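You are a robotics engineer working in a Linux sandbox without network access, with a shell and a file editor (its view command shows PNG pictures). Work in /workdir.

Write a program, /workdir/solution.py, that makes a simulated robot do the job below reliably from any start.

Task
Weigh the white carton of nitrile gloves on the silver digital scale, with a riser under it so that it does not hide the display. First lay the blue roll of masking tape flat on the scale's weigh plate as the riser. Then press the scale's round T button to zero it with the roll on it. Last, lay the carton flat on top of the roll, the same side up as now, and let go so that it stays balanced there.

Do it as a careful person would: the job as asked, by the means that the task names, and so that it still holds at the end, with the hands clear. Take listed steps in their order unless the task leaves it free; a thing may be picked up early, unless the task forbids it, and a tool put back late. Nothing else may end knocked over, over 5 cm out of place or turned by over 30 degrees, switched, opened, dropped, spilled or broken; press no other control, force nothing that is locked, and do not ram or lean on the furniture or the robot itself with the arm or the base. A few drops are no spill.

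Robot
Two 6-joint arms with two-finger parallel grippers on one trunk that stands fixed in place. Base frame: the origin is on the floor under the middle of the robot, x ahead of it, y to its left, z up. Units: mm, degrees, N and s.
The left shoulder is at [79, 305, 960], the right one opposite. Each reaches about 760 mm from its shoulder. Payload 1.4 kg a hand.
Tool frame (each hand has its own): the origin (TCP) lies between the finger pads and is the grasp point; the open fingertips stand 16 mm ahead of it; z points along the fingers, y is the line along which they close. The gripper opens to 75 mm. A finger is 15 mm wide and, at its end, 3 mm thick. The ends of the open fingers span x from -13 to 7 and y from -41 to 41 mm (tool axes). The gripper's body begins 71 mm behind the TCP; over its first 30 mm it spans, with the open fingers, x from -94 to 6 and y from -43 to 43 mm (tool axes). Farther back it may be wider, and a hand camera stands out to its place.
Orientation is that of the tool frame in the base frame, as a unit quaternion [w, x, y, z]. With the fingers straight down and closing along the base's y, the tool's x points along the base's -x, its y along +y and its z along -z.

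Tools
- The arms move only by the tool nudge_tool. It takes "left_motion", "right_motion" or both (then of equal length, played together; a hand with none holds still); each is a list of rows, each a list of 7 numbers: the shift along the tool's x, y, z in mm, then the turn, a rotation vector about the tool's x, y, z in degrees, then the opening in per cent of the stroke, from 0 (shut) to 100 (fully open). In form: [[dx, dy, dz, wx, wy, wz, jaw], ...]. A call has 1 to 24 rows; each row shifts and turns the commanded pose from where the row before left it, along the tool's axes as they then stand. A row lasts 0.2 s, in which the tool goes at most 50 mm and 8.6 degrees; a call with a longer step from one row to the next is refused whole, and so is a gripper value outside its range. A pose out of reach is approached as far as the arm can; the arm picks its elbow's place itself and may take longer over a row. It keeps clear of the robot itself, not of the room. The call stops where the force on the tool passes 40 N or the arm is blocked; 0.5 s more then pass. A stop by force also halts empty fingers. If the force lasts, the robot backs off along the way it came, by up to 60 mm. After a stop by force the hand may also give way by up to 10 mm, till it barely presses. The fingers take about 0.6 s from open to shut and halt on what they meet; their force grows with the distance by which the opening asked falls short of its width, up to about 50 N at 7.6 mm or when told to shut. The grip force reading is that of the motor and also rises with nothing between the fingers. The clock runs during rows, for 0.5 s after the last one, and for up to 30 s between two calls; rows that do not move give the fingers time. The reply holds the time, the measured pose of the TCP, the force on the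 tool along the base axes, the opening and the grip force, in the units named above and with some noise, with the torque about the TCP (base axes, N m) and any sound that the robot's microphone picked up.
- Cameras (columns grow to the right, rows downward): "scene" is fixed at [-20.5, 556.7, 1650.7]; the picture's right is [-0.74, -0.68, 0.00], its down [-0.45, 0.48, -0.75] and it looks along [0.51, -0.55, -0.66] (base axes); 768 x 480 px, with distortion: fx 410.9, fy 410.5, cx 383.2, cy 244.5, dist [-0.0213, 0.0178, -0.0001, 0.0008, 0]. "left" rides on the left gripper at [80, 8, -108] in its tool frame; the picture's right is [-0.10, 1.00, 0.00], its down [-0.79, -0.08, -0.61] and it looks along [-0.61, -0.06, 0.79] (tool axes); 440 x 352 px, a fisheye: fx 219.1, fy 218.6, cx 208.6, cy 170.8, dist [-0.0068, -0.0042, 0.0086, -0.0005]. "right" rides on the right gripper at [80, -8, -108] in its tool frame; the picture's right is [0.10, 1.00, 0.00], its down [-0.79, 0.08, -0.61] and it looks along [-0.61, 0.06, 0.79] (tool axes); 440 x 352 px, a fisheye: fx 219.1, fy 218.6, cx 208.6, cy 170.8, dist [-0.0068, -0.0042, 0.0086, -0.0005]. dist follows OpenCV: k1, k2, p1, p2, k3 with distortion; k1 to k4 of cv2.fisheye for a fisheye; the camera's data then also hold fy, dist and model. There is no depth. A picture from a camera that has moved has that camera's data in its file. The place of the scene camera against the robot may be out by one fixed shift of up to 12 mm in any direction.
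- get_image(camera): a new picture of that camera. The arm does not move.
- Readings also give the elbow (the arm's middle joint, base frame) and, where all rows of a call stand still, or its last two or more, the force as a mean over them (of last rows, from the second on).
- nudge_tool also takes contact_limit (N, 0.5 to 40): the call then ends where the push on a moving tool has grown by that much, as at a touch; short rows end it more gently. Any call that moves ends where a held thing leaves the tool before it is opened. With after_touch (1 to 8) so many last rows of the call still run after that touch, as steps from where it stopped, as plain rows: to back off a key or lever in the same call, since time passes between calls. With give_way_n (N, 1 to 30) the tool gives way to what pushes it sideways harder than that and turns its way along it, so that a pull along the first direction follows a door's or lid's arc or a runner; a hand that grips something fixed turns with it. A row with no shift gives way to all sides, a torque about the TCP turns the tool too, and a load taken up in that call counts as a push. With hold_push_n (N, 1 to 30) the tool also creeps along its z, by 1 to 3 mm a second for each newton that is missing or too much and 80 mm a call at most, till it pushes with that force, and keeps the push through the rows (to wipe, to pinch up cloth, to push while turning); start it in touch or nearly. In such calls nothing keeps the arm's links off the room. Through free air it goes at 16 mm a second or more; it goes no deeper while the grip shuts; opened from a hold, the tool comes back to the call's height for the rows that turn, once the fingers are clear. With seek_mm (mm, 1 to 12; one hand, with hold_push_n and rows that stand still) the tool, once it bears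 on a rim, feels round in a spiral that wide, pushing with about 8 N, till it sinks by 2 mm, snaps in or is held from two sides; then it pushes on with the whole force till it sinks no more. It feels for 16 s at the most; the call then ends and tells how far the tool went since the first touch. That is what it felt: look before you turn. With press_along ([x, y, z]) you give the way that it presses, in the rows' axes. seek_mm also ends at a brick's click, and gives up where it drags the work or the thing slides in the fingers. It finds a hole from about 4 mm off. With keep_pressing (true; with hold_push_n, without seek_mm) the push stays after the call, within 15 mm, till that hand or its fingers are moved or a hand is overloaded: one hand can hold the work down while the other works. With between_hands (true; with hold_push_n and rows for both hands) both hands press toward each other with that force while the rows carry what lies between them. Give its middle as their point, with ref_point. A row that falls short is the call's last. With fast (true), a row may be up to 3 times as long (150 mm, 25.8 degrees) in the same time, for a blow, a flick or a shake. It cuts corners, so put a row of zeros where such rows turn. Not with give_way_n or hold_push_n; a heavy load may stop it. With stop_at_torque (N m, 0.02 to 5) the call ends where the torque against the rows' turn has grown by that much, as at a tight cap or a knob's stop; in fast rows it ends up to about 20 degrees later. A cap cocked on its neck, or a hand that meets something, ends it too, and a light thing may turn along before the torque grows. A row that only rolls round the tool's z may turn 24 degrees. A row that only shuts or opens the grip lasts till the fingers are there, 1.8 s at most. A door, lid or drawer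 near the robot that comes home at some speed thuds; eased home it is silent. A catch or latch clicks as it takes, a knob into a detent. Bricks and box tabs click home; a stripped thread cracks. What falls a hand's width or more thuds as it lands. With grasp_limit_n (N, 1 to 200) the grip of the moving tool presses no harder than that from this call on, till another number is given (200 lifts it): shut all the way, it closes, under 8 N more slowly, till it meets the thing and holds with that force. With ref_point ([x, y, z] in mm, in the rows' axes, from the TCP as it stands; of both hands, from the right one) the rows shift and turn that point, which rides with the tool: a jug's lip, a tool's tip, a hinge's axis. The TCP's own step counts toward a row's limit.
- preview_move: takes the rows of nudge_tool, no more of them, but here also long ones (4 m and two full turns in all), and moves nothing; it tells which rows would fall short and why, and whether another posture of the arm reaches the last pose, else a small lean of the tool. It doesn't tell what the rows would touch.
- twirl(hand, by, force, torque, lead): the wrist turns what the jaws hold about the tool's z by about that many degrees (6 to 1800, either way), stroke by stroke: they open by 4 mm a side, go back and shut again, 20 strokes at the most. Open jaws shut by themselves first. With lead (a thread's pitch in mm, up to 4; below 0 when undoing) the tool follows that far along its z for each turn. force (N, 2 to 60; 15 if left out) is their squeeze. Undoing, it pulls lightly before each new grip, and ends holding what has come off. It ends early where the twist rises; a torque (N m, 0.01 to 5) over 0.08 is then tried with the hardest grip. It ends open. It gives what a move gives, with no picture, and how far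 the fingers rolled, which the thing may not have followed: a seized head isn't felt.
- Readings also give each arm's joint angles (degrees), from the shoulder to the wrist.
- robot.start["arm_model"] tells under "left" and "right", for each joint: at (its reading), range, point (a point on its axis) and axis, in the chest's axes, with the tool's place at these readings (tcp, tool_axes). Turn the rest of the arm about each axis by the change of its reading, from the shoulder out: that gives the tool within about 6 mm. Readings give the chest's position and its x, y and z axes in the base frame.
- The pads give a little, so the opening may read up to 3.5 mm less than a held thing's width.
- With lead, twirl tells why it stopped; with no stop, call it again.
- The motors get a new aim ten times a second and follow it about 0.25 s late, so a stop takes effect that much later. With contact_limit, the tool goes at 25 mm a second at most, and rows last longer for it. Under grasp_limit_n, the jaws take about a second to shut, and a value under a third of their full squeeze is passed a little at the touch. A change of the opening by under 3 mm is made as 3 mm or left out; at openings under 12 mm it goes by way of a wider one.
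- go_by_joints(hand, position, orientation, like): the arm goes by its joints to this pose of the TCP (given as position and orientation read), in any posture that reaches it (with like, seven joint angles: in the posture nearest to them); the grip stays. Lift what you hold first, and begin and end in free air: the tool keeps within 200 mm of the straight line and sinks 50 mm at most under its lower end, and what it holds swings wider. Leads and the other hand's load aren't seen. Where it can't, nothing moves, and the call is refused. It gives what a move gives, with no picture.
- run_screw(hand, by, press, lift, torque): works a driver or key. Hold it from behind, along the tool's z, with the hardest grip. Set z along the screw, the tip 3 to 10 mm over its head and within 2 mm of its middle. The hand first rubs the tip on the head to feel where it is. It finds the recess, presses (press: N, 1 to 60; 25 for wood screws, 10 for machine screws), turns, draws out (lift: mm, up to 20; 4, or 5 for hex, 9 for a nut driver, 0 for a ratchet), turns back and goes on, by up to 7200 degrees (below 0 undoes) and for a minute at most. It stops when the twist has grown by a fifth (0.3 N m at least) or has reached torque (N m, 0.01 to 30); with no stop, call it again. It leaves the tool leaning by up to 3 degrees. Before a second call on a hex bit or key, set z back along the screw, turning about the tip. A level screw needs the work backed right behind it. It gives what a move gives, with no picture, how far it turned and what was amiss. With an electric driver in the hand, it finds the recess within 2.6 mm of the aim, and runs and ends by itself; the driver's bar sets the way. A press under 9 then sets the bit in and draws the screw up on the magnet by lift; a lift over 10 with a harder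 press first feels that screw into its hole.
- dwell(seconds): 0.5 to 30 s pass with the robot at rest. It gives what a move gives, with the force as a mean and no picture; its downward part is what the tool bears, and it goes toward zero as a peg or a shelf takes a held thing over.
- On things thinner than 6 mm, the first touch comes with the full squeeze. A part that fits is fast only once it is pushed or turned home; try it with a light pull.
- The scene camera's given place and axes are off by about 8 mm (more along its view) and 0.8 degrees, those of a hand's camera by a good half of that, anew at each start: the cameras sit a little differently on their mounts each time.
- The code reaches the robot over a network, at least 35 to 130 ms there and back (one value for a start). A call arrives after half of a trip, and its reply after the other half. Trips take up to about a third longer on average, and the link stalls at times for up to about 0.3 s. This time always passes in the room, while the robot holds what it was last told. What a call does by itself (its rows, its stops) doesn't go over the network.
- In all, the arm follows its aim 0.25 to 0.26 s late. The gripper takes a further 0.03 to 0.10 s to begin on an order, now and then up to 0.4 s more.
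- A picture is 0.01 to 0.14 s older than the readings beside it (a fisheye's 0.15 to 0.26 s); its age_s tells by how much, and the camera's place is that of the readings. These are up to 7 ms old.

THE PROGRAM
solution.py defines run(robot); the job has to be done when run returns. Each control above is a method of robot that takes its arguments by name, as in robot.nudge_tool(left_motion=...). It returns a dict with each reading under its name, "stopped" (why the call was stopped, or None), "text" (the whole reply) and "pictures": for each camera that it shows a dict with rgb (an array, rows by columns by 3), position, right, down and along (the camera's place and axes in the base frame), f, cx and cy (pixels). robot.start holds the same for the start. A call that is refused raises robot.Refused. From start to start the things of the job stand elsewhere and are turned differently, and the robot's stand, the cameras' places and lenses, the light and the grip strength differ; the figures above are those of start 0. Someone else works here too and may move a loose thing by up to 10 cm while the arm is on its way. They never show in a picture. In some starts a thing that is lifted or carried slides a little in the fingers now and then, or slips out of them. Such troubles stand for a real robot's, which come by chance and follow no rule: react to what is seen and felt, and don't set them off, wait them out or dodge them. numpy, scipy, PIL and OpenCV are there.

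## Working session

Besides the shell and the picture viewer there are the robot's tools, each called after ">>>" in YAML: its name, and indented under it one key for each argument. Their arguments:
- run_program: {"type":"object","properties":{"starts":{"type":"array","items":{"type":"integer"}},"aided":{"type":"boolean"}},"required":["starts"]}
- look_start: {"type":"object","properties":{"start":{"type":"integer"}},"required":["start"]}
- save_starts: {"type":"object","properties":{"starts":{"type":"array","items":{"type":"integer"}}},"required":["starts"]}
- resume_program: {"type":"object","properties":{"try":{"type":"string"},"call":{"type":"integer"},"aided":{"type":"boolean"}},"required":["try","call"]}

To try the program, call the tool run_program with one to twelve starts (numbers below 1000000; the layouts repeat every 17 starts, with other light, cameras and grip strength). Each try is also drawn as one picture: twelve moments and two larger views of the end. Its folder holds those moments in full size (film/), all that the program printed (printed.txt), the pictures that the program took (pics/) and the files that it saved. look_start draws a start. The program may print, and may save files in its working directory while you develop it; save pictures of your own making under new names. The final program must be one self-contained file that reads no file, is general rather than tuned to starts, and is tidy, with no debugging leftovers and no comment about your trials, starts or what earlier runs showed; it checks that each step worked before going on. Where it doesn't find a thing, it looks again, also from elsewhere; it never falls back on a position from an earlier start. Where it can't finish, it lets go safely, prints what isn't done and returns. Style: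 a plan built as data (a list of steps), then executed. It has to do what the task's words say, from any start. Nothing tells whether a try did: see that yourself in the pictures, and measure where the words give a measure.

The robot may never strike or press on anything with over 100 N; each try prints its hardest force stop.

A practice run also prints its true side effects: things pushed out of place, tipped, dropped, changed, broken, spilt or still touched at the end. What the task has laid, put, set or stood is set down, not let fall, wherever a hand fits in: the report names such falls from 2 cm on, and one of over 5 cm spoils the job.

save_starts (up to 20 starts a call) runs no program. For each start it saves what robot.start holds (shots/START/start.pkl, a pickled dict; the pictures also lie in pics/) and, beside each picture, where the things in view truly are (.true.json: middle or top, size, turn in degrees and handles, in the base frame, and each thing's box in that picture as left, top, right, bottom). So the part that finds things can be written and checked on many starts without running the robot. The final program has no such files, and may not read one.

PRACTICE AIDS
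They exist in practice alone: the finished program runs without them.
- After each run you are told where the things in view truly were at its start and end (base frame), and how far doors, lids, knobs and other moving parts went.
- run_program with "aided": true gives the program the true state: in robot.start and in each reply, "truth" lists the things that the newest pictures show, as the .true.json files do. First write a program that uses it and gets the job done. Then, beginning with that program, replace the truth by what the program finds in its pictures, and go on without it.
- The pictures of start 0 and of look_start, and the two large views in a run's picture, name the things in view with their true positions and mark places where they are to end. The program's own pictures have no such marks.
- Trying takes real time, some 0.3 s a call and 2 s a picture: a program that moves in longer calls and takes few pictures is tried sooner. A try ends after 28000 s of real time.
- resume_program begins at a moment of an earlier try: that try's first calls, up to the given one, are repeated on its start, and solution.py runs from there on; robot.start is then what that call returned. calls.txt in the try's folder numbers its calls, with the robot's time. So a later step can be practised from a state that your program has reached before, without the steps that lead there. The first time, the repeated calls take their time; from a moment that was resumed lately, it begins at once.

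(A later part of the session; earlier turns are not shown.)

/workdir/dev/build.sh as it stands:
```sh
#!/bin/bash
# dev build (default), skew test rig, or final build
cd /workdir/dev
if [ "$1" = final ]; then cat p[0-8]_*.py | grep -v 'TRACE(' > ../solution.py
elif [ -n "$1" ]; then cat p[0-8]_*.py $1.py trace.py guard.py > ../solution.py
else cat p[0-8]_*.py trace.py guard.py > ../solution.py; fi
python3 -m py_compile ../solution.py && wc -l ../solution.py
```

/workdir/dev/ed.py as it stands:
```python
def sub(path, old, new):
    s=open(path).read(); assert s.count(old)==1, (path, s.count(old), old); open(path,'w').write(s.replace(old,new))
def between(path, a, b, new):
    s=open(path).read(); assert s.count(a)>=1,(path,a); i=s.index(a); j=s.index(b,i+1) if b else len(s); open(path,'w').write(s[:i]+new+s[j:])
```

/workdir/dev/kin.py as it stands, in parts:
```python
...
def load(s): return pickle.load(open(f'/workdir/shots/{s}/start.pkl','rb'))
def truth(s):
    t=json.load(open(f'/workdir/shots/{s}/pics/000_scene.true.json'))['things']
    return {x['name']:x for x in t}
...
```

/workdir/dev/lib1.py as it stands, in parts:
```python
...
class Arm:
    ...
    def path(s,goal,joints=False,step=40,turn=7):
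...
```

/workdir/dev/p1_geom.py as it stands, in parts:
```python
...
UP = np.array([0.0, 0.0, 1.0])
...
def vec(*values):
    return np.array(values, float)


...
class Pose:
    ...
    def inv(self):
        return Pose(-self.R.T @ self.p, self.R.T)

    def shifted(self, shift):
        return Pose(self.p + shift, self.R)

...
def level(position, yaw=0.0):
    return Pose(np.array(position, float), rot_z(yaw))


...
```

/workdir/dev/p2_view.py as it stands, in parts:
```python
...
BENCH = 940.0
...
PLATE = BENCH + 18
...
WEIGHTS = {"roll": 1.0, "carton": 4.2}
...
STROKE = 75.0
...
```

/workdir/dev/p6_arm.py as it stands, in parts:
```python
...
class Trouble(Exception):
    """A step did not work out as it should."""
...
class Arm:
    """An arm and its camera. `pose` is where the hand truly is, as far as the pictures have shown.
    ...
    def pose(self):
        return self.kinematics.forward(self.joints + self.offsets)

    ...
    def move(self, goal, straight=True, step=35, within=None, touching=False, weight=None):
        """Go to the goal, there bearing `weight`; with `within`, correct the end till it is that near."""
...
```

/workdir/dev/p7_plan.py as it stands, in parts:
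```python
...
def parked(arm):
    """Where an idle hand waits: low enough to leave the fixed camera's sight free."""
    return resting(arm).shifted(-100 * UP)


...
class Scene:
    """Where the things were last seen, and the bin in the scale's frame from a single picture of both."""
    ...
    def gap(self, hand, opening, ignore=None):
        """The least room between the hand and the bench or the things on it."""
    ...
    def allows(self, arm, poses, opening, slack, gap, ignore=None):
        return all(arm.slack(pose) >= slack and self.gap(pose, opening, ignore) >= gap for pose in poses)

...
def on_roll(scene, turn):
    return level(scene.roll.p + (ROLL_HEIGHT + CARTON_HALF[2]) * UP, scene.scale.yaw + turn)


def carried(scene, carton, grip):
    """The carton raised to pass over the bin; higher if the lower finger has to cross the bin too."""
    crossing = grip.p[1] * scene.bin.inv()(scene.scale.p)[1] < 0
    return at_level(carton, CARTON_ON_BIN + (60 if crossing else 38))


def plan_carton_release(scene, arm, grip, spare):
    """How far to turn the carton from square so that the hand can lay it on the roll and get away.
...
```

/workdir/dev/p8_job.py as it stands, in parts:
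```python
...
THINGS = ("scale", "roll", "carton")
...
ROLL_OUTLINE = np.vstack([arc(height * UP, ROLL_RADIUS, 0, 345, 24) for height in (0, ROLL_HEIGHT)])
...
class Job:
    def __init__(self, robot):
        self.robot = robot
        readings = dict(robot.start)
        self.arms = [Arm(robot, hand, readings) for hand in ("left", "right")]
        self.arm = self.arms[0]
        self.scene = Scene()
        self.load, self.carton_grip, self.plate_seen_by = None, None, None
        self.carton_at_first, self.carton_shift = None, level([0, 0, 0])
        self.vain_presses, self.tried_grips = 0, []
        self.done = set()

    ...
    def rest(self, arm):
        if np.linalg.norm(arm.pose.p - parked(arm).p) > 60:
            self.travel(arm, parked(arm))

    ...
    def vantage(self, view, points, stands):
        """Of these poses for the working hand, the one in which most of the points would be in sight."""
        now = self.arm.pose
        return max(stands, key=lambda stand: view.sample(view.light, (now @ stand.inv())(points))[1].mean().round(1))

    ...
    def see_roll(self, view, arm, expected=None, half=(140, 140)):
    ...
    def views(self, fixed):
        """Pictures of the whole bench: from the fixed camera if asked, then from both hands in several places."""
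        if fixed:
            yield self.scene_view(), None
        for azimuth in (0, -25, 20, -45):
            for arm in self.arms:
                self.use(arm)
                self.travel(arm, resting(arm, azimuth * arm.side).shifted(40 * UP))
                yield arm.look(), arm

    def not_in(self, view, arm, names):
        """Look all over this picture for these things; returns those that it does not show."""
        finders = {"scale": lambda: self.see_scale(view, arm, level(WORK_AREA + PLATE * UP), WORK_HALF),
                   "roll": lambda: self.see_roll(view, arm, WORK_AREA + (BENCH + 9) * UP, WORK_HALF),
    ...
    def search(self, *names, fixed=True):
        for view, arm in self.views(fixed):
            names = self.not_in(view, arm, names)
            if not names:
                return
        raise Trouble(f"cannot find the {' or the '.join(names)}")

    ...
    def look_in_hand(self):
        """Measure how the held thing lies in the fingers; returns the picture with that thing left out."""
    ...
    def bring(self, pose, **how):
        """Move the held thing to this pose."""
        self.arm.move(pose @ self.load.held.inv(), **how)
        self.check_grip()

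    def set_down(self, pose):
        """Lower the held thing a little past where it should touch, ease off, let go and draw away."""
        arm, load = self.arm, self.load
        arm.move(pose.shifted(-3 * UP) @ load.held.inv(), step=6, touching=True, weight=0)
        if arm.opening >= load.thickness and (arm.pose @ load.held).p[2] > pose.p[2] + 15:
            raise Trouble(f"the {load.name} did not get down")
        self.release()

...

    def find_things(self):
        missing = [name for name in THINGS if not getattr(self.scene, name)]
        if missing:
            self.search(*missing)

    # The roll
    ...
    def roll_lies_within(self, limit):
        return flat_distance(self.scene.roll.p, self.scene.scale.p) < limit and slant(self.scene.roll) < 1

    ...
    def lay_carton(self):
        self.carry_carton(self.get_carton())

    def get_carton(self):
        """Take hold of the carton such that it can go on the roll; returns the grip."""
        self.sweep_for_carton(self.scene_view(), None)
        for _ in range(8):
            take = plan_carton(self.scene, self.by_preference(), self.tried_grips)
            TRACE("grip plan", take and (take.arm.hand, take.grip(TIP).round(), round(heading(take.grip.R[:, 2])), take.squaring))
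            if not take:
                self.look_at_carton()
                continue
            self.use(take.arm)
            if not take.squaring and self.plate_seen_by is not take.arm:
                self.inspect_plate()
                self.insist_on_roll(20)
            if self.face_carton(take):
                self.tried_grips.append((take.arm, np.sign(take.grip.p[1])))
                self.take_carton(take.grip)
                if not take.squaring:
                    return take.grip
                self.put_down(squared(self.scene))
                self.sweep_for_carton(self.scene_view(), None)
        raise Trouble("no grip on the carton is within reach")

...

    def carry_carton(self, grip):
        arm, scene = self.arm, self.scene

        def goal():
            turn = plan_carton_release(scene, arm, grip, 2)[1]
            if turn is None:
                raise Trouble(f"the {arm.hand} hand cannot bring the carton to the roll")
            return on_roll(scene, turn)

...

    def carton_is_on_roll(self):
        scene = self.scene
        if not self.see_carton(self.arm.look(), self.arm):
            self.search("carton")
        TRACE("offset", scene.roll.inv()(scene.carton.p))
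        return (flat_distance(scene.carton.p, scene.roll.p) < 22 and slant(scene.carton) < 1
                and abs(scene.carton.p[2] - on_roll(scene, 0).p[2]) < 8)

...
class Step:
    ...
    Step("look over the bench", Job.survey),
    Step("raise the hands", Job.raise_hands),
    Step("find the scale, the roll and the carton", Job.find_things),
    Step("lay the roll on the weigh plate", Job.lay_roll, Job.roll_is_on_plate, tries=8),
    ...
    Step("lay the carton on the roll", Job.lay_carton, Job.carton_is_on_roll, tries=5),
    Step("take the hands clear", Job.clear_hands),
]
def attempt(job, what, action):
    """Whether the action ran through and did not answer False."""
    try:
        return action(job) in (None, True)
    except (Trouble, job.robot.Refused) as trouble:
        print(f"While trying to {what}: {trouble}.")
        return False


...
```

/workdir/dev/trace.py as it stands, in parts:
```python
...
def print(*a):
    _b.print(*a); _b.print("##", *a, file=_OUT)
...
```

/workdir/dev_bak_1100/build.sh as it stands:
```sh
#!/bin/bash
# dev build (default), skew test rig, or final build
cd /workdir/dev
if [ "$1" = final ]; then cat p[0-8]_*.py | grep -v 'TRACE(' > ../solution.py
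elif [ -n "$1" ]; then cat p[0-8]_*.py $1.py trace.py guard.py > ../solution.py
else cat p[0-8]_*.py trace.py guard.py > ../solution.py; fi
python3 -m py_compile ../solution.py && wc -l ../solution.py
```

View /tmp/a.png

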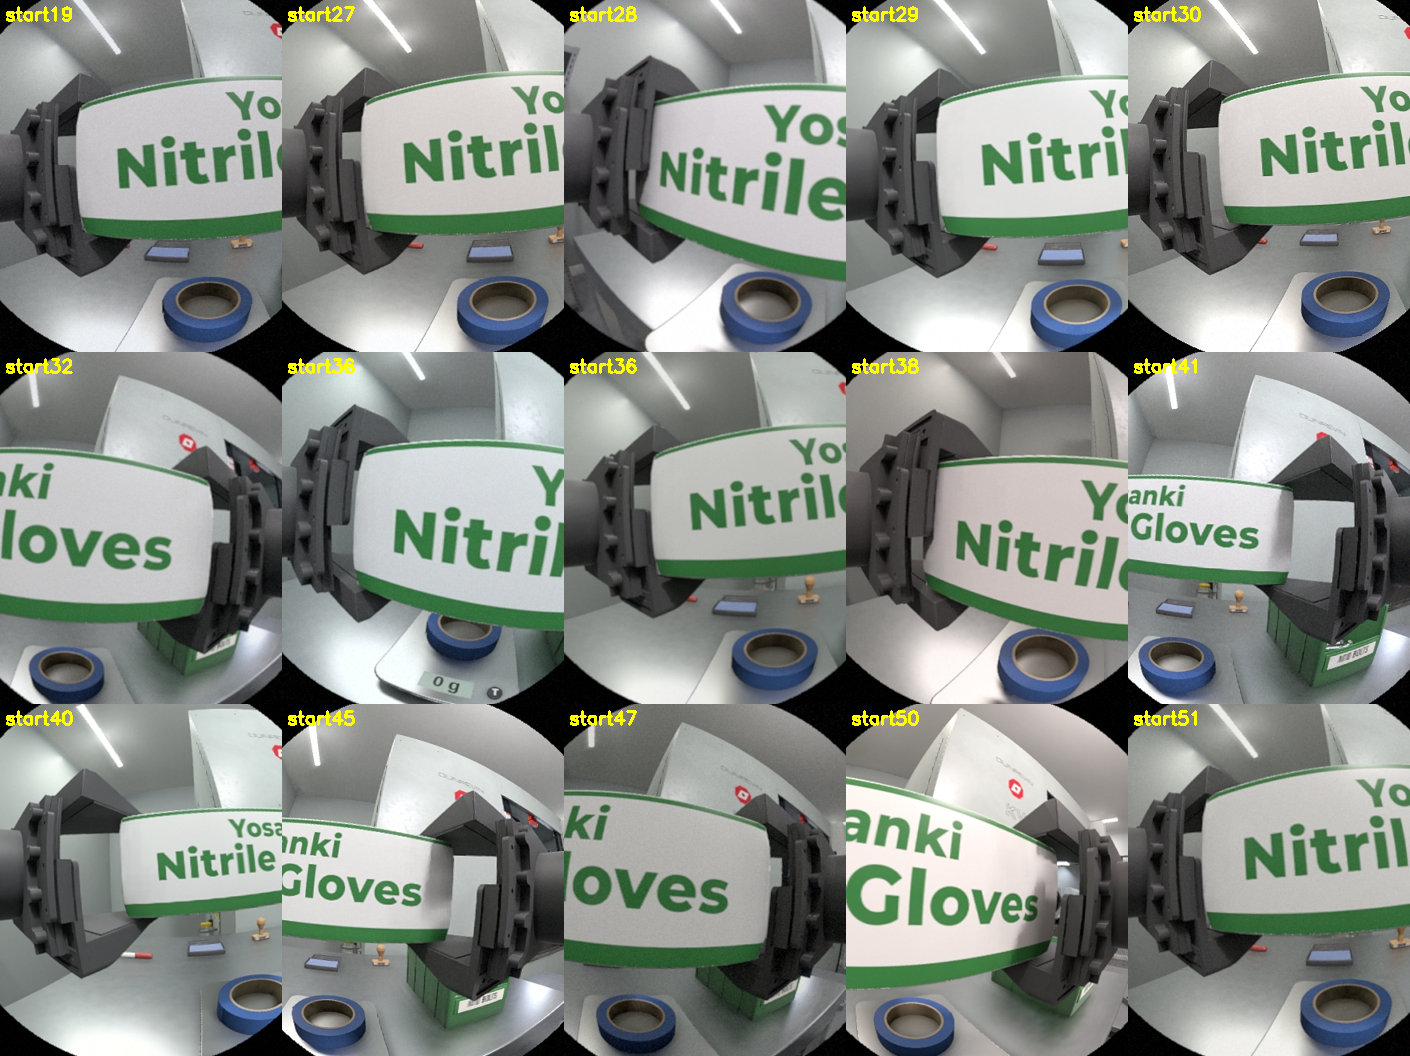

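```bash
cd /workdir/dev; python3 - <<'E'
from ed import *
between('p8_job.py','    def carry_carton','    def carton_is_on_roll','''    def carton_goal(self):
        turn = plan_carton_release(self.scene, self.arm, self.carton_grip, 2)[1]
        if turn is None:
            raise Trouble(f"the {self.arm.hand} hand cannot bring the carton to the roll")
        return on_roll(self.scene, turn)

    def sight_roll(self):
        """Hold the carton short of the roll so as to see that below it; returns whether it is found."""
        arm, scene = self.arm, self.scene
        view = self.look_in_hand()
        for spread in (1.0, 1.5, 0.5):
            over = carried(scene, self.carton_goal(), self.carton_grip) @ self.load.held.inv()
            stands = [over.shifted(spread * vec(-back, aside, 0)) for back in (30, 60, 90) for aside in (0, -40, 40)]
            stands = [stand for stand in stands if scene.allows(arm, [stand], STROKE, 6, 10, "carton")]
            arm.move(self.vantage(view, scene.roll(ROLL_OUTLINE), stands or [over]), step=160)
            view = self.look_in_hand()
            if self.see_roll(view, arm):
                return True
        return False

    def carry_carton(self):
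        """Lay the held carton on the roll.

        The display is out of sight on the way, so a roll that seems off the plate's middle may only be a
        misreading of the arm. The plate is then inspected anew, and the next try allows for more.
        """
        arm, scene, grip, roll = self.arm, self.scene, self.carton_grip, self.scene.roll
        arm.move(arm.pose, weight=WEIGHTS["carton"], touching=True)
        self.bring(carried(scene, scene.carton, grip), step=60, within=8)
        if not (self.sight_roll() and self.roll_lies_within(self.roll_leeway)):
            self.plate_seen_by, self.roll_leeway = None, self.roll_leeway + 12
            raise Trouble("the roll does not show in the middle of the plate")
        scene.scale = scene.scale.shifted((scene.roll.p - roll.p) * [1, 1, 0])
        self.bring(carried(scene, self.carton_goal(), grip), step=160)
        self.bring(self.carton_goal().shifted(30 * UP), step=80)
        self.look_in_hand()
        carton = self.carton_goal()
        self.bring(carton.shifted(12 * UP), step=60, within=4)
        self.set_down(carton)

''')
sub('p8_job.py','''        self.carry_carton(self.get_carton())

    def get_carton(self):
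        """Take hold of the carton such that it can go on the roll; returns the grip."""''','''        self.get_carton()
        self.carry_carton()

    def get_carton(self):
        """Take hold of the carton such that it can go on the roll."""''')
sub('p8_job.py','''                    return take.grip
''','''                    return
''')
sub('p8_job.py','''        self.vain_presses, self.tried_grips = 0, []
''','''        self.vain_presses, self.tried_grips, self.roll_leeway = 0, [], 30
''')
sub('p8_job.py','''    def find_things(self):
        missing = [name for name in THINGS if not getattr(self.scene, name)]
        if missing:
            self.search(*missing)
''','''    def hands_are_up(self):
        return all(arm.pose.p[2] > BENCH + 100 for arm in self.arms)

    def find_things(self):
        missing = [name for name in THINGS if not getattr(self.scene, name)]
        if missing:
            self.search(*missing)

    def things_are_found(self):
        return all(getattr(self.scene, name) for name in THINGS)
''')
sub('p8_job.py','''        for arm in self.arms:
            self.rest(arm)


@dataclass''','''        for arm in self.arms:
            self.rest(arm)

    def hands_are_clear(self):
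        return all(self.scene.gap(arm.pose, arm.opening) > 30 for arm in self.arms)


@dataclass''')
sub('p8_job.py','''Job.raise_hands),''','''Job.raise_hands, Job.hands_are_up),''')
sub('p8_job.py','''Job.find_things),''','''Job.find_things, Job.things_are_found),''')
sub('p8_job.py','''    Step("take the hands clear", Job.clear_hands),''','''    Step("take the hands clear", Job.clear_hands, Job.hands_are_clear),''')
sub('p8_job.py','''    except (Trouble, job.robot.Refused) as trouble:''','''    except (Trouble, job.robot.Refused, np.linalg.LinAlgError, cv2.error) as trouble:''')
E
python3 - <<'E'
import sys; sys.path.insert(0,'/workdir/dev')
from vt import *
class R: pass
for s in range(17):
    r=R();r.start=load(s);arms=[Arm(r,h,dict(r.start)) for h in('left','right')]
    T=truth(s);c=vec(*T['box of nitrile gloves']['centre']);b=T['digital scale tare button']['centre']
    scale=level([b[0]+104,b[1]+55,PLATE]);sc=Scene(level(scale.p),scale,level(scale.p+58*UP),level([c[0],c[1],BENCH+62.5]))
    print([round(sc.gap(parked(a),75)) for a in arms],[round(sc.gap(parked(a).shifted(-20*UP),75)) for a in arms],end='')
E
grep -n "in (None, True)" -B3 -A3 p8_job.py; ./build.sh; timeout 250 python3 mock.py 1 | tail -2
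```

```text
[73, 73] [53, 53][73, 73] [53, 53][73, 73] [53, 53][73, 73] [53, 53][73, 73] [53, 53][73, 73] [53, 53][73, 73] [53, 53][73, 73] [53, 53][73, 73] [53, 53][73, 73] [53, 53][73, 73] [53, 53][73, 73] [53, 53][73, 73] [53, 53][73, 73] [53, 53][73, 73] [53, 53][73, 73] [53, 53][73, 73] [53, 53]593-def attempt(job, what, action):
594-    """Whether the action ran through and did not answer False."""
595-    try:
596:        return action(job) in (None, True)
597-    except (Trouble, job.robot.Refused, np.linalg.LinAlgError, cv2.error) as trouble:
598-        print(f"While trying to {what}: {trouble}.")
599-        return False
1820 ../solution.py
Not done: lay the roll on the weigh plate; zero the scale with its T button; lay the carton on the roll; take the hands clear.
MOCK done 1 280 calls 28.9s
```

```bash
cd /workdir/dev; sed -i 's/parked(arm).p) > 60/parked(arm).p) > 40/; s/arm.opening) > 30 for arm in self.arms/arm.opening) > 25 for arm in self.arms/' p8_job.py; ./build.sh; timeout 250 python3 mock.py 1 | tail -1
```

```text
1820 ../solution.py
MOCK done 1 280 calls 25.4s
```

>>> run_program:
  starts: [57,58,59,60,61,62,63,64,65,66,67,68]

```text
start 57: the program ran to its end; ended at 153 s after 110 calls; force stops 0; side effects: none; picture: runs/025_start57/film.png
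truly, at the start (base frame, mm): masking tape middle [618.0, 379.0, 952.0], turned -141.0 degrees; digital scale pan top [599.0, 90.0, 958.0], turned -90.0 degrees; digital scale tare button middle [495.0, 35.0, 959.0], slid to -0.0 (shut 0.0, open 2.0); box of nitrile gloves middle [690.0, -170.0, 1098.0], turned -90.0 degrees; bolt middle [616.0, -203.0, 958.0], turned 82.0 degrees; bolt middle [629.0, -203.0, 953.0], turned 95.0 degrees; digital scale middle [581.0, 90.0, 949.0], turned -90.0 degrees; bolt middle [637.0, -199.0, 961.0], turned 78.0 degrees; bolt middle [662.0, -202.0, 953.0], turned 66.0 degrees; bolt middle [672.0, -205.0, 958.0], turned 86.0 degrees; bolt middle [692.0, -203.0, 953.0], turned 86.0 degrees; raw timing cover middle [328.0, -684.0, 735.0], turned -93.0 degrees; parts bin middle [690.0, -170.0, 1002.0], turned -90.0 degrees; chip brush middle [80.0, -630.0, 759.0], turned -87.0 degrees; swarf curl middle [-40.0, -540.0, 739.0], turned -87.0 degrees
truly, at the end (base frame, mm): masking tape middle [597.0, 96.0, 970.0], turned -161.0 degrees; digital scale pan top [599.0, 90.0, 958.0], turned -90.0 degrees; digital scale tare button middle [495.0, 35.0, 959.0], slid to -0.0 (shut 0.0, open 2.0); box of nitrile gloves middle [592.0, 99.0, 1016.0], turned -85.0 degrees; bolt middle [616.0, -203.0, 958.0], turned 82.0 degrees; bolt middle [629.0, -203.0, 953.0], turned 95.0 degrees; bolt middle [637.0, -199.0, 961.0], turned 78.0 degrees; bolt middle [662.0, -202.0, 953.0], turned 66.0 degrees; raw timing cover middle [328.0, -684.0, 735.0], turned -93.0 degrees; bolt middle [672.0, -205.0, 958.0], turned 86.0 degrees; chip brush middle [80.0, -630.0, 759.0], turned -87.0 degrees; digital scale middle [581.0, 90.0, 949.0], turned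 -90.0 degrees; bolt middle [692.0, -203.0, 953.0], turned 86.0 degrees
truly, parts that move: digital scale tare button slides from 0 (shut) to 2 (open) mm: -0 at the start, -0 to 2 on the way, -0 at the end
Done: the carton lies on the roll on the zeroed scale.

start 58: the program ran to its end; ended at 146 s after 104 calls; force stops 0; side effects: none; picture: runs/025_start58/film.png
truly, at the start (base frame, mm): masking tape middle [590.0, 191.0, 952.0], turned 9.0 degrees; digital scale pan top [526.0, -10.0, 958.0], turned -90.0 degrees; digital scale tare button middle [422.0, -65.0, 959.0], slid to -0.0 (shut 0.0, open 2.0); box of nitrile gloves middle [590.0, -270.0, 1098.0], turned -90.0 degrees; bolt middle [502.0, -303.0, 953.0], turned 75.0 degrees; bolt middle [516.0, -303.0, 958.0], turned 82.0 degrees; bolt middle [529.0, -303.0, 953.0], turned 95.0 degrees; bolt middle [497.0, -238.0, 953.0], turned -109.0 degrees; bolt middle [537.0, -299.0, 961.0], turned 78.0 degrees; bolt middle [516.0, -241.0, 960.0], turned -96.0 degrees; bolt middle [562.0, -302.0, 953.0], turned 66.0 degrees; bolt middle [528.0, -237.0, 953.0], turned -94.0 degrees; bolt middle [538.0, -238.0, 960.0], turned -97.0 degrees; bolt middle [572.0, -305.0, 958.0], turned 86.0 degrees; bolt middle [560.0, -237.0, 953.0], turned -70.0 degrees; bolt middle [592.0, -303.0, 953.0], turned 86.0 degrees
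truly, at the end (base frame, mm): masking tape middle [526.0, -12.0, 970.0], turned -8.0 degrees; digital scale pan top [526.0, -10.0, 958.0], turned -90.0 degrees; digital scale tare button middle [422.0, -65.0, 959.0], slid to -0.0 (shut 0.0, open 2.0); box of nitrile gloves middle [523.0, -10.0, 1016.0], turned -91.0 degrees; bolt middle [502.0, -303.0, 953.0], turned 75.0 degrees; bolt middle [516.0, -303.0, 958.0], turned 82.0 degrees; bolt middle [529.0, -303.0, 953.0], turned 95.0 degrees; bolt middle [537.0, -299.0, 961.0], turned 78.0 degrees; bolt middle [497.0, -238.0, 953.0], turned -109.0 degrees; bolt middle [515.0, -241.0, 959.0], turned -96.0 degrees; bolt middle [562.0, -302.0, 953.0], turned 66.0 degrees; bolt middle [528.0, -237.0, 953.0], turned -94.0 degrees; bolt middle [572.0, -305.0, 958.0], turned 86.0 degrees; bolt middle [538.0, -238.0, 960.0], turned -97.0 degrees; bolt middle [592.0, -303.0, 953.0], turned 86.0 degrees; bolt middle [560.0, -237.0, 953.0], turned -70.0 degrees
truly, parts that move: digital scale tare button slides from 0 (shut) to 2 (open) mm: -0 at the start, -0 to 2 on the way, -0 at the end
Done: the carton lies on the roll on the zeroed scale.

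start 59: the program ran to its end; ended at 178 s after 126 calls; force stops 0; side effects: none; picture: runs/025_start59/film.png
truly, at the start (base frame, mm): masking tape middle [569.0, 210.0, 952.0], turned 63.0 degrees; digital scale pan top [503.0, -10.0, 958.0], turned -90.0 degrees; digital scale tare button middle [399.0, -65.0, 959.0], slid to -0.0 (shut 0.0, open 2.0); box of nitrile gloves middle [540.0, -270.0, 1098.0], turned -90.0 degrees; bolt middle [452.0, -303.0, 953.0], turned 75.0 degrees; bolt middle [466.0, -303.0, 958.0], turned 82.0 degrees; bolt middle [479.0, -303.0, 953.0], turned 95.0 degrees; bolt middle [487.0, -299.0, 961.0], turned 78.0 degrees; bolt middle [512.0, -302.0, 953.0], turned 66.0 degrees; bolt middle [447.0, -238.0, 953.0], turned -109.0 degrees; bolt middle [522.0, -305.0, 958.0], turned 86.0 degrees; bolt middle [466.0, -241.0, 960.0], turned -96.0 degrees; bolt middle [478.0, -237.0, 953.0], turned -94.0 degrees; bolt middle [488.0, -238.0, 960.0], turned -97.0 degrees; bolt middle [542.0, -303.0, 953.0], turned 86.0 degrees; bolt middle [510.0, -237.0, 953.0], turned -70.0 degrees
truly, at the end (base frame, mm): masking tape middle [504.0, -11.0, 970.0], turned 39.0 degrees; digital scale pan top [503.0, -10.0, 958.0], turned -90.0 degrees; digital scale tare button middle [399.0, -65.0, 959.0], slid to -0.0 (shut 0.0, open 2.0); box of nitrile gloves middle [503.0, -9.0, 1016.0], turned -89.0 degrees; bolt middle [466.0, -303.0, 958.0], turned 82.0 degrees; bolt middle [479.0, -303.0, 953.0], turned 95.0 degrees; bolt middle [487.0, -299.0, 961.0], turned 78.0 degrees; bolt middle [447.0, -238.0, 953.0], turned -109.0 degrees; bolt middle [512.0, -302.0, 953.0], turned 66.0 degrees; bolt middle [465.0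, -241.0, 959.0], turned -96.0 degrees; bolt middle [522.0, -305.0, 958.0], turned 86.0 degrees; bolt middle [478.0, -237.0, 953.0], turned -94.0 degrees; bolt middle [488.0, -238.0, 960.0], turned -97.0 degrees; bolt middle [542.0, -303.0, 953.0], turned 86.0 degrees; bolt middle [510.0, -237.0, 953.0], turned -70.0 degrees; parts bin middle [540.0, -270.0, 1002.0], turned -90.0 degrees
truly, parts that move: digital scale tare button slides from 0 (shut) to 2 (open) mm: -0 at the start, -0 to 2 on the way, -0 at the end
While trying to lay the roll on the weigh plate: the left arm was stopped (stopped in row 7 (left hand): the held thing left the tool; the commanded pose is now the measured one).
This has not worked yet: lay the roll on the weigh plate.
Done: the carton lies on the roll on the zeroed scale.

start 60: the program ran to its end; ended at 178 s after 121 calls; force stops 0; side effects: none; picture: runs/025_start60/film.png
truly, at the start (base frame, mm): masking tape middle [622.0, 190.0, 952.0], turned 8.0 degrees; digital scale pan top [581.0, -60.0, 958.0], turned -90.0 degrees; digital scale tare button middle [477.0, -115.0, 959.0], slid to -0.0 (shut 0.0, open 2.0); box of nitrile gloves middle [640.0, -320.0, 1098.0], turned -90.0 degrees; bolt middle [547.0, -288.0, 953.0], turned -109.0 degrees; bolt middle [552.0, -353.0, 953.0], turned 75.0 degrees; bolt middle [566.0, -291.0, 960.0], turned -96.0 degrees; bolt middle [566.0, -353.0, 958.0], turned 82.0 degrees; bolt middle [578.0, -287.0, 953.0], turned -94.0 degrees; bolt middle [579.0, -353.0, 953.0], turned 95.0 degrees; bolt middle [588.0, -288.0, 960.0], turned -97.0 degrees; bolt middle [587.0, -349.0, 961.0], turned 78.0 degrees; bolt middle [610.0, -287.0, 953.0], turned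 -70.0 degrees; bolt middle [612.0, -352.0, 953.0], turned 66.0 degrees; bolt middle [625.0, -286.0, 956.0], turned -89.0 degrees; bolt middle [622.0, -355.0, 958.0], turned 86.0 degrees
truly, at the end (base frame, mm): masking tape middle [578.0, -59.0, 970.0], turned 9.0 degrees; digital scale pan top [581.0, -60.0, 958.0], turned -90.0 degrees; digital scale tare button middle [477.0, -115.0, 959.0], slid to -0.0 (shut 0.0, open 2.0); box of nitrile gloves middle [576.0, -60.0, 1016.0], turned -90.0 degrees; bolt middle [552.0, -353.0, 953.0], turned 75.0 degrees; bolt middle [566.0, -353.0, 958.0], turned 82.0 degrees; bolt middle [547.0, -288.0, 953.0], turned -108.0 degrees; bolt middle [579.0, -353.0, 953.0], turned 95.0 degrees; bolt middle [565.0, -291.0, 959.0], turned -96.0 degrees; bolt middle [587.0, -349.0, 961.0], turned 78.0 degrees; bolt middle [578.0, -287.0, 953.0], turned -95.0 degrees; bolt middle [588.0, -289.0, 960.0], turned -97.0 degrees; bolt middle [611.0, -353.0, 953.0], turned 66.0 degrees; bolt middle [622.0, -355.0, 958.0], turned 85.0 degrees; bolt middle [610.0, -287.0, 953.0], turned -70.0 degrees; bolt middle [641.0, -353.0, 953.0], turned 86.0 degrees
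truly, parts that move: digital scale tare button slides from 0 (shut) to 2 (open) mm: -0 at the start, -0 to 2 on the way, -0 at the end
Done: the carton lies on the roll on the zeroed scale.

start 61: the program ran to its end; ended at 152 s after 104 calls; force stops 0; side effects: none; picture: runs/025_start61/film.png
truly, at the start (base frame, mm): masking tape middle [555.0, 234.0, 952.0], turned 140.0 degrees; digital scale pan top [538.0, -22.0, 958.0], turned -90.0 degrees; digital scale tare button middle [434.0, -77.0, 959.0], slid to -0.0 (shut 0.0, open 2.0); box of nitrile gloves middle [540.0, -320.0, 1098.0], turned -90.0 degrees; bolt middle [447.0, -288.0, 953.0], turned -109.0 degrees; bolt middle [466.0, -291.0, 960.0], turned -96.0 degrees; bolt middle [512.0, -352.0, 953.0], turned 66.0 degrees; bolt middle [478.0, -287.0, 953.0], turned -94.0 degrees; bolt middle [522.0, -355.0, 958.0], turned 86.0 degrees; bolt middle [488.0, -288.0, 960.0], turned -97.0 degrees; bolt middle [542.0, -353.0, 953.0], turned 86.0 degrees; bolt middle [510.0, -287.0, 953.0], turned -70.0 degrees; parts bin middle [540.0, -320.0, 1002.0], turned -90.0 degrees; bolt middle [525.0, -286.0, 956.0], turned -89.0 degrees; bolt middle [539.0, -287.0, 953.0], turned -105.0 degrees; bolt middle [549.0, -289.0, 959.0], turned -112.0 degrees
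truly, at the end (base frame, mm): masking tape middle [535.0, -15.0, 970.0], turned 115.0 degrees; digital scale pan top [538.0, -22.0, 958.0], turned -90.0 degrees; digital scale tare button middle [434.0, -77.0, 959.0], slid to -0.0 (shut 0.0, open 2.0); box of nitrile gloves middle [532.0, -13.0, 1016.0], turned -86.0 degrees; bolt middle [452.0, -353.0, 953.0], turned 75.0 degrees; bolt middle [466.0, -353.0, 958.0], turned 82.0 degrees; bolt middle [487.0, -349.0, 961.0], turned 78.0 degrees; bolt middle [465.0, -291.0, 959.0], turned -96.0 degrees; bolt middle [478.0, -287.0, 953.0], turned -94.0 degrees; bolt middle [512.0, -352.0, 953.0], turned 66.0 degrees; bolt middle [488.0, -288.0, 960.0], turned -97.0 degrees; bolt middle [522.0, -355.0, 958.0], turned 86.0 degrees; bolt middle [510.0, -287.0, 953.0], turned -70.0 degrees; bolt middle [542.0, -353.0, 953.0], turned 86.0 degrees; bolt middle [525.0, -287.0, 956.0], turned -89.0 degrees; parts bin middle [540.0, -320.0, 1002.0], turned -90.0 degrees
truly, parts that move: digital scale tare button slides from 0 (shut) to 2 (open) mm: -0 at the start, -0 to 2 on the way, -0 at the end
Done: the carton lies on the roll on the zeroed scale.

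start 62: the program ran to its end; ended at 341 s after 189 calls; force stops 0; side effects: none; picture: runs/025_start62/film.png
truly, at the start (base frame, mm): masking tape middle [577.0, 254.0, 952.0], turned -157.0 degrees; digital scale pan top [588.0, -10.0, 958.0], turned -90.0 degrees; digital scale tare button middle [484.0, -65.0, 959.0], slid to -0.0 (shut 0.0, open 2.0); box of nitrile gloves middle [690.0, -270.0, 1098.0], turned -90.0 degrees; bolt middle [637.0, -299.0, 961.0], turned 78.0 degrees; digital scale middle [570.0, -10.0, 949.0], turned -90.0 degrees; parts bin middle [690.0, -270.0, 1002.0], turned -90.0 degrees
truly, at the end (base frame, mm): masking tape middle [592.0, -17.0, 970.0], turned -171.0 degrees; digital scale pan top [588.0, -10.0, 958.0], turned -90.0 degrees; digital scale tare button middle [484.0, -65.0, 959.0], slid to -0.0 (shut 0.0, open 2.0); box of nitrile gloves middle [690.0, -270.0, 1098.0], turned -90.0 degrees; bolt middle [637.0, -299.0, 961.0], turned 78.0 degrees; parts bin middle [690.0, -270.0, 1002.0], turned -90.0 degrees
truly, parts that move: digital scale tare button slides from 0 (shut) to 2 (open) mm: -0 at the start, -0 to 1 on the way, -0 at the end
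While trying to lay the carton on the roll: no grip on the carton is within reach.
This has not worked yet: lay the carton on the roll.
While trying to lay the carton on the roll: no grip on the carton is within reach.
This has not worked yet: lay the carton on the roll.
While trying to lay the carton on the roll: no grip on the carton is within reach.
This has not worked yet: lay the carton on the roll.
While trying to lay the carton on the roll: no grip on the carton is within reach.
This has not worked yet: lay the carton on the roll.
While trying to lay the carton on the roll: no grip on the carton is within reach.
This has not worked yet: lay the carton on the roll.
Not done: lay the carton on the roll; take the hands clear.

start 63: the program ran to its end; ended at 141 s after 104 calls; force stops 0; side effects: none; picture: runs/025_start63/film.png
truly, at the start (base frame, mm): masking tape middle [582.0, 263.0, 952.0], turned -57.0 degrees; digital scale pan top [538.0, 72.0, 958.0], turned -90.0 degrees; digital scale tare button middle [434.0, 17.0, 959.0], slid to -0.0 (shut 0.0, open 2.0); box of nitrile gloves middle [540.0, -220.0, 1098.0], turned -90.0 degrees; digital scale middle [520.0, 72.0, 949.0], turned -90.0 degrees; parts bin middle [540.0, -220.0, 1002.0], turned -90.0 degrees; bolt middle [510.0, -187.0, 953.0], turned -70.0 degrees; bolt middle [525.0, -186.0, 956.0], turned -89.0 degrees; raw timing cover middle [178.0, -734.0, 735.0], turned -93.0 degrees; bolt middle [539.0, -187.0, 953.0], turned -105.0 degrees; bolt middle [549.0, -189.0, 959.0], turned -112.0 degrees
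truly, at the end (base frame, mm): masking tape middle [539.0, 76.0, 970.0], turned -78.0 degrees; digital scale pan top [538.0, 72.0, 958.0], turned -90.0 degrees; digital scale tare button middle [434.0, 17.0, 959.0], slid to -0.0 (shut 0.0, open 2.0); box of nitrile gloves middle [536.0, 77.0, 1016.0], turned -87.0 degrees; bolt middle [465.0, -191.0, 959.0], turned -96.0 degrees; bolt middle [478.0, -187.0, 953.0], turned -94.0 degrees; bolt middle [488.0, -188.0, 960.0], turned -97.0 degrees; parts bin middle [540.0, -220.0, 1002.0], turned -90.0 degrees; bolt middle [510.0, -187.0, 953.0], turned -70.0 degrees; bolt middle [525.0, -186.0, 956.0], turned -89.0 degrees; bolt middle [539.0, -187.0, 953.0], turned -105.0 degrees; bolt middle [549.0, -189.0, 959.0], turned -112.0 degrees; bolt middle [572.0, -187.0, 953.0], turned -86.0 degrees; bolt middle [597.0, -188.0, 953.0], turned -110.0 degrees; digital scale middle [520.0, 72.0, 949.0], turned -90.0 degrees; bolt middle [628.0, -187.0, 953.0], turned -94.0 degrees
truly, parts that move: digital scale tare button slides from 0 (shut) to 2 (open) mm: -0 at the start, -0 to 2 on the way, -0 at the end
Done: the carton lies on the roll on the zeroed scale.

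start 64: the program ran to its end; ended at 159 s after 108 calls; force stops 0; side effects: none; picture: runs/025_start64/film.png
truly, at the start (base frame, mm): masking tape middle [595.0, 299.0, 952.0], turned -57.0 degrees; digital scale pan top [610.0, 90.0, 958.0], turned -90.0 degrees; digital scale tare button middle [506.0, 35.0, 959.0], slid to -0.0 (shut 0.0, open 2.0); box of nitrile gloves middle [690.0, -170.0, 1098.0], turned -90.0 degrees; bolt middle [616.0, -203.0, 958.0], turned 82.0 degrees; bolt middle [629.0, -203.0, 953.0], turned 95.0 degrees; bolt middle [637.0, -199.0, 961.0], turned 78.0 degrees; digital scale middle [592.0, 90.0, 949.0], turned -90.0 degrees; bolt middle [662.0, -202.0, 953.0], turned 66.0 degrees; bolt middle [672.0, -205.0, 958.0], turned 86.0 degrees; bolt middle [692.0, -203.0, 953.0], turned 86.0 degrees; raw timing cover middle [328.0, -684.0, 735.0], turned -93.0 degrees; parts bin middle [690.0, -170.0, 1002.0], turned -90.0 degrees; chip brush middle [80.0, -630.0, 759.0], turned -87.0 degrees
truly, at the end (base frame, mm): masking tape middle [608.0, 90.0, 970.0], turned -63.0 degrees; digital scale pan top [610.0, 90.0, 958.0], turned -90.0 degrees; digital scale tare button middle [506.0, 35.0, 959.0], slid to -0.0 (shut 0.0, open 2.0); box of nitrile gloves middle [608.0, 92.0, 1016.0], turned -91.0 degrees; bolt middle [616.0, -203.0, 958.0], turned 82.0 degrees; bolt middle [629.0, -203.0, 953.0], turned 95.0 degrees; bolt middle [637.0, -199.0, 961.0], turned 78.0 degrees; bolt middle [662.0, -202.0, 953.0], turned 66.0 degrees; raw timing cover middle [328.0, -684.0, 735.0], turned -93.0 degrees; bolt middle [672.0, -205.0, 958.0], turned 86.0 degrees; chip brush middle [80.0, -630.0, 759.0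], turned -87.0 degrees; digital scale middle [592.0, 90.0, 949.0], turned -90.0 degrees; bolt middle [692.0, -203.0, 953.0], turned 86.0 degrees
truly, parts that move: digital scale tare button slides from 0 (shut) to 2 (open) mm: -0 at the start, -0 to 2 on the way, -0 at the end
Done: the carton lies on the roll on the zeroed scale.

start 65: the program ran to its end; ended at 192 s after 135 calls; force stops 0; side effects: none; picture: runs/025_start65/film.png
truly, at the start (base frame, mm): masking tape middle [711.0, 111.0, 952.0], turned -38.0 degrees; digital scale pan top [676.0, -160.0, 958.0], turned -90.0 degrees; digital scale tare button middle [572.0, -215.0, 959.0], slid to -0.0 (shut 0.0, open 2.0); box of nitrile gloves middle [640.0, -420.0, 1098.0], turned -90.0 degrees; bolt middle [566.0, -391.0, 960.0], turned -96.0 degrees; bolt middle [578.0, -387.0, 953.0], turned -94.0 degrees; bolt middle [588.0, -388.0, 960.0], turned -97.0 degrees; bolt middle [566.0, -453.0, 958.0], turned 82.0 degrees; bolt middle [610.0, -387.0, 953.0], turned -70.0 degrees; bolt middle [579.0, -453.0, 953.0], turned 95.0 degrees; bolt middle [587.0, -449.0, 961.0], turned 78.0 degrees; bolt middle [625.0, -386.0, 956.0], turned -89.0 degrees; bolt middle [612.0, -452.0, 953.0], turned 66.0 degrees; bolt middle [639.0, -387.0, 953.0], turned -105.0 degrees; bolt middle [622.0, -455.0, 958.0], turned 86.0 degrees; bolt middle [649.0, -389.0, 959.0], turned -112.0 degrees
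truly, at the end (base frame, mm): masking tape middle [676.0, -162.0, 970.0], turned -91.0 degrees; digital scale pan top [676.0, -160.0, 958.0], turned -90.0 degrees; digital scale tare button middle [572.0, -215.0, 959.0], slid to -0.0 (shut 0.0, open 2.0); box of nitrile gloves middle [672.0, -164.0, 1016.0], turned -88.0 degrees; bolt middle [565.0, -391.0, 959.0], turned -96.0 degrees; bolt middle [566.0, -453.0, 958.0], turned 82.0 degrees; bolt middle [578.0, -387.0, 953.0], turned -94.0 degrees; bolt middle [588.0, -388.0, 960.0], turned -97.0 degrees; bolt middle [579.0, -453.0, 953.0], turned 95.0 degrees; bolt middle [587.0, -449.0, 961.0], turned 78.0 degrees; bolt middle [610.0, -387.0, 953.0], turned -70.0 degrees; bolt middle [612.0, -452.0, 953.0], turned 66.0 degrees; bolt middle [625.0, -387.0, 956.0], turned -89.0 degrees; bolt middle [622.0, -455.0, 958.0], turned 86.0 degrees; bolt middle [639.0, -387.0, 953.0], turned -105.0 degrees; parts bin middle [640.0, -420.0, 1002.0], turned -90.0 degrees
truly, parts that move: digital scale tare button slides from 0 (shut) to 2 (open) mm: -0 at the start, -0 to 2 on the way, -0 at the end
Done: the carton lies on the roll on the zeroed scale.

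start 66: the program ran to its end; ended at 259 s after 187 calls; force stops 0; side effects: none; picture: runs/025_start66/film.png
truly, at the start (base frame, mm): masking tape middle [506.0, 216.0, 952.0], turned -128.0 degrees; digital scale pan top [551.0, -10.0, 958.0], turned -90.0 degrees; digital scale tare button middle [447.0, -65.0, 959.0], slid to -0.0 (shut 0.0, open 2.0); box of nitrile gloves middle [640.0, -270.0, 1098.0], turned -90.0 degrees; parts bin middle [640.0, -270.0, 1002.0], turned -90.0 degrees; digital scale middle [533.0, -10.0, 949.0], turned -90.0 degrees
truly, at the end (base frame, mm): masking tape middle [551.0, -11.0, 970.0], turned -148.0 degrees; digital scale pan top [551.0, -10.0, 958.0], turned -90.0 degrees; digital scale tare button middle [447.0, -65.0, 959.0], slid to -0.0 (shut 0.0, open 2.0); box of nitrile gloves middle [549.0, -12.0, 1016.0], turned -88.0 degrees; bolt middle [582.0, -301.0, 953.0], turned 94.0 degrees; bolt middle [590.0, -297.0, 961.0], turned 77.0 degrees; parts bin middle [643.0, -269.0, 1002.0], turned -91.0 degrees
truly, parts that move: digital scale tare button slides from 0 (shut) to 2 (open) mm: -0 at the start, -0 to 2 on the way, -0 at the end
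While trying to lay the carton on the roll: the right hand was held up on its way.
This has not worked yet: lay the carton on the roll.
Done: the carton lies on the roll on the zeroed scale.

start 67: the program ran to its end; ended at 278 s after 180 calls; force stops 0; side effects: none; picture: runs/025_start67/film.png
truly, at the start (base frame, mm): masking tape middle [573.0, 248.0, 952.0], turned -7.0 degrees; digital scale pan top [688.0, 42.0, 958.0], turned -90.0 degrees; digital scale tare button middle [584.0, -13.0, 959.0], slid to -0.0 (shut 0.0, open 2.0); box of nitrile gloves middle [690.0, -270.0, 1098.0], turned -90.0 degrees; bolt middle [616.0, -303.0, 958.0], turned 82.0 degrees; bolt middle [629.0, -303.0, 953.0], turned 95.0 degrees; bolt middle [637.0, -299.0, 961.0], turned 78.0 degrees; bolt middle [662.0, -302.0, 953.0], turned 66.0 degrees; bolt middle [672.0, -305.0, 958.0], turned 86.0 degrees; bolt middle [692.0, -303.0, 953.0], turned 86.0 degrees; parts bin middle [690.0, -270.0, 1002.0], turned -90.0 degrees
truly, at the end (base frame, mm): masking tape middle [686.0, 41.0, 970.0], turned -49.0 degrees; digital scale pan top [688.0, 42.0, 958.0], turned -90.0 degrees; digital scale tare button middle [584.0, -13.0, 959.0], slid to -0.0 (shut 0.0, open 2.0); box of nitrile gloves middle [691.0, 41.0, 1016.0], turned -101.0 degrees; bolt middle [616.0, -303.0, 958.0], turned 82.0 degrees; bolt middle [629.0, -303.0, 953.0], turned 95.0 degrees; bolt middle [637.0, -299.0, 961.0], turned 78.0 degrees; bolt middle [662.0, -302.0, 953.0], turned 66.0 degrees; bolt middle [672.0, -305.0, 958.0], turned 86.0 degrees; bolt middle [692.0, -303.0, 953.0], turned 86.0 degrees; parts bin middle [690.0, -270.0, 1002.0], turned -90.0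 degrees; bolt middle [706.0, -302.0, 953.0], turned 97.0 degrees; bolt middle [721.0, -302.0, 953.0], turned 107.0 degrees
truly, parts that move: digital scale tare button slides from 0 (shut) to 2 (open) mm: -0 at the start, -0 to 0.7 on the way, -0 at the end
While trying to lay the carton on the roll: the roll has shifted.
This has not worked yet: lay the carton on the roll.
Done: the carton lies on the roll on the zeroed scale.

start 68: the program ran to its end; ended at 190 s after 144 calls; force stops 0; side effects: none; picture: runs/025_start68/film.png
truly, at the start (base frame, mm): masking tape middle [620.0, 244.0, 952.0], turned 101.0 degrees; digital scale pan top [588.0, 70.0, 958.0], turned -90.0 degrees; digital scale tare button middle [484.0, 15.0, 959.0], slid to -0.0 (shut 0.0, open 2.0); box of nitrile gloves middle [590.0, -220.0, 1098.0], turned -90.0 degrees; bolt middle [516.0, -253.0, 958.0], turned 82.0 degrees; bolt middle [529.0, -253.0, 953.0], turned 95.0 degrees; bolt middle [537.0, -249.0, 961.0], turned 78.0 degrees; bolt middle [562.0, -252.0, 953.0], turned 66.0 degrees; bolt middle [572.0, -255.0, 958.0], turned 86.0 degrees; bolt middle [592.0, -253.0, 953.0], turned 86.0 degrees; parts bin middle [590.0, -220.0, 1002.0], turned -90.0 degrees; raw timing cover middle [228.0, -734.0, 735.0], turned -93.0 degrees; digital scale middle [570.0, 70.0, 949.0], turned -90.0 degrees
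truly, at the end (base frame, mm): masking tape middle [591.0, 72.0, 970.0], turned 97.0 degrees; digital scale pan top [588.0, 70.0, 958.0], turned -90.0 degrees; digital scale tare button middle [484.0, 15.0, 959.0], slid to -0.0 (shut 0.0, open 2.0); box of nitrile gloves middle [588.0, 71.0, 1016.0], turned -90.0 degrees; bolt middle [516.0, -253.0, 958.0], turned 82.0 degrees; bolt middle [529.0, -253.0, 953.0], turned 95.0 degrees; bolt middle [537.0, -249.0, 961.0], turned 78.0 degrees; bolt middle [562.0, -252.0, 953.0], turned 66.0 degrees; bolt middle [572.0, -255.0, 958.0], turned 86.0 degrees; bolt middle [592.0, -253.0, 953.0], turned 86.0 degrees; bolt middle [606.0, -252.0, 953.0], turned 97.0 degrees; parts bin middle [590.0, -220.0, 1002.0], turned -90.0 degrees; bolt middle [621.0, -252.0, 953.0], turned 107.0 degrees; bolt middle [654.0, -253.0, 953.0], turned 79.0 degrees; bolt middle [678.0, -253.0, 953.0], turned 94.0 degrees; digital scale middle [570.0, 70.0, 949.0], turned -90.0 degrees
truly, parts that move: digital scale tare button slides from 0 (shut) to 2 (open) mm: -0 at the start, -0 to 2 on the way, -0 at the end
While trying to zero the scale with its T button: the roll has shifted.
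This has not worked yet: zero the scale with its T button.
Done: the carton lies on the roll on the zeroed scale.
```

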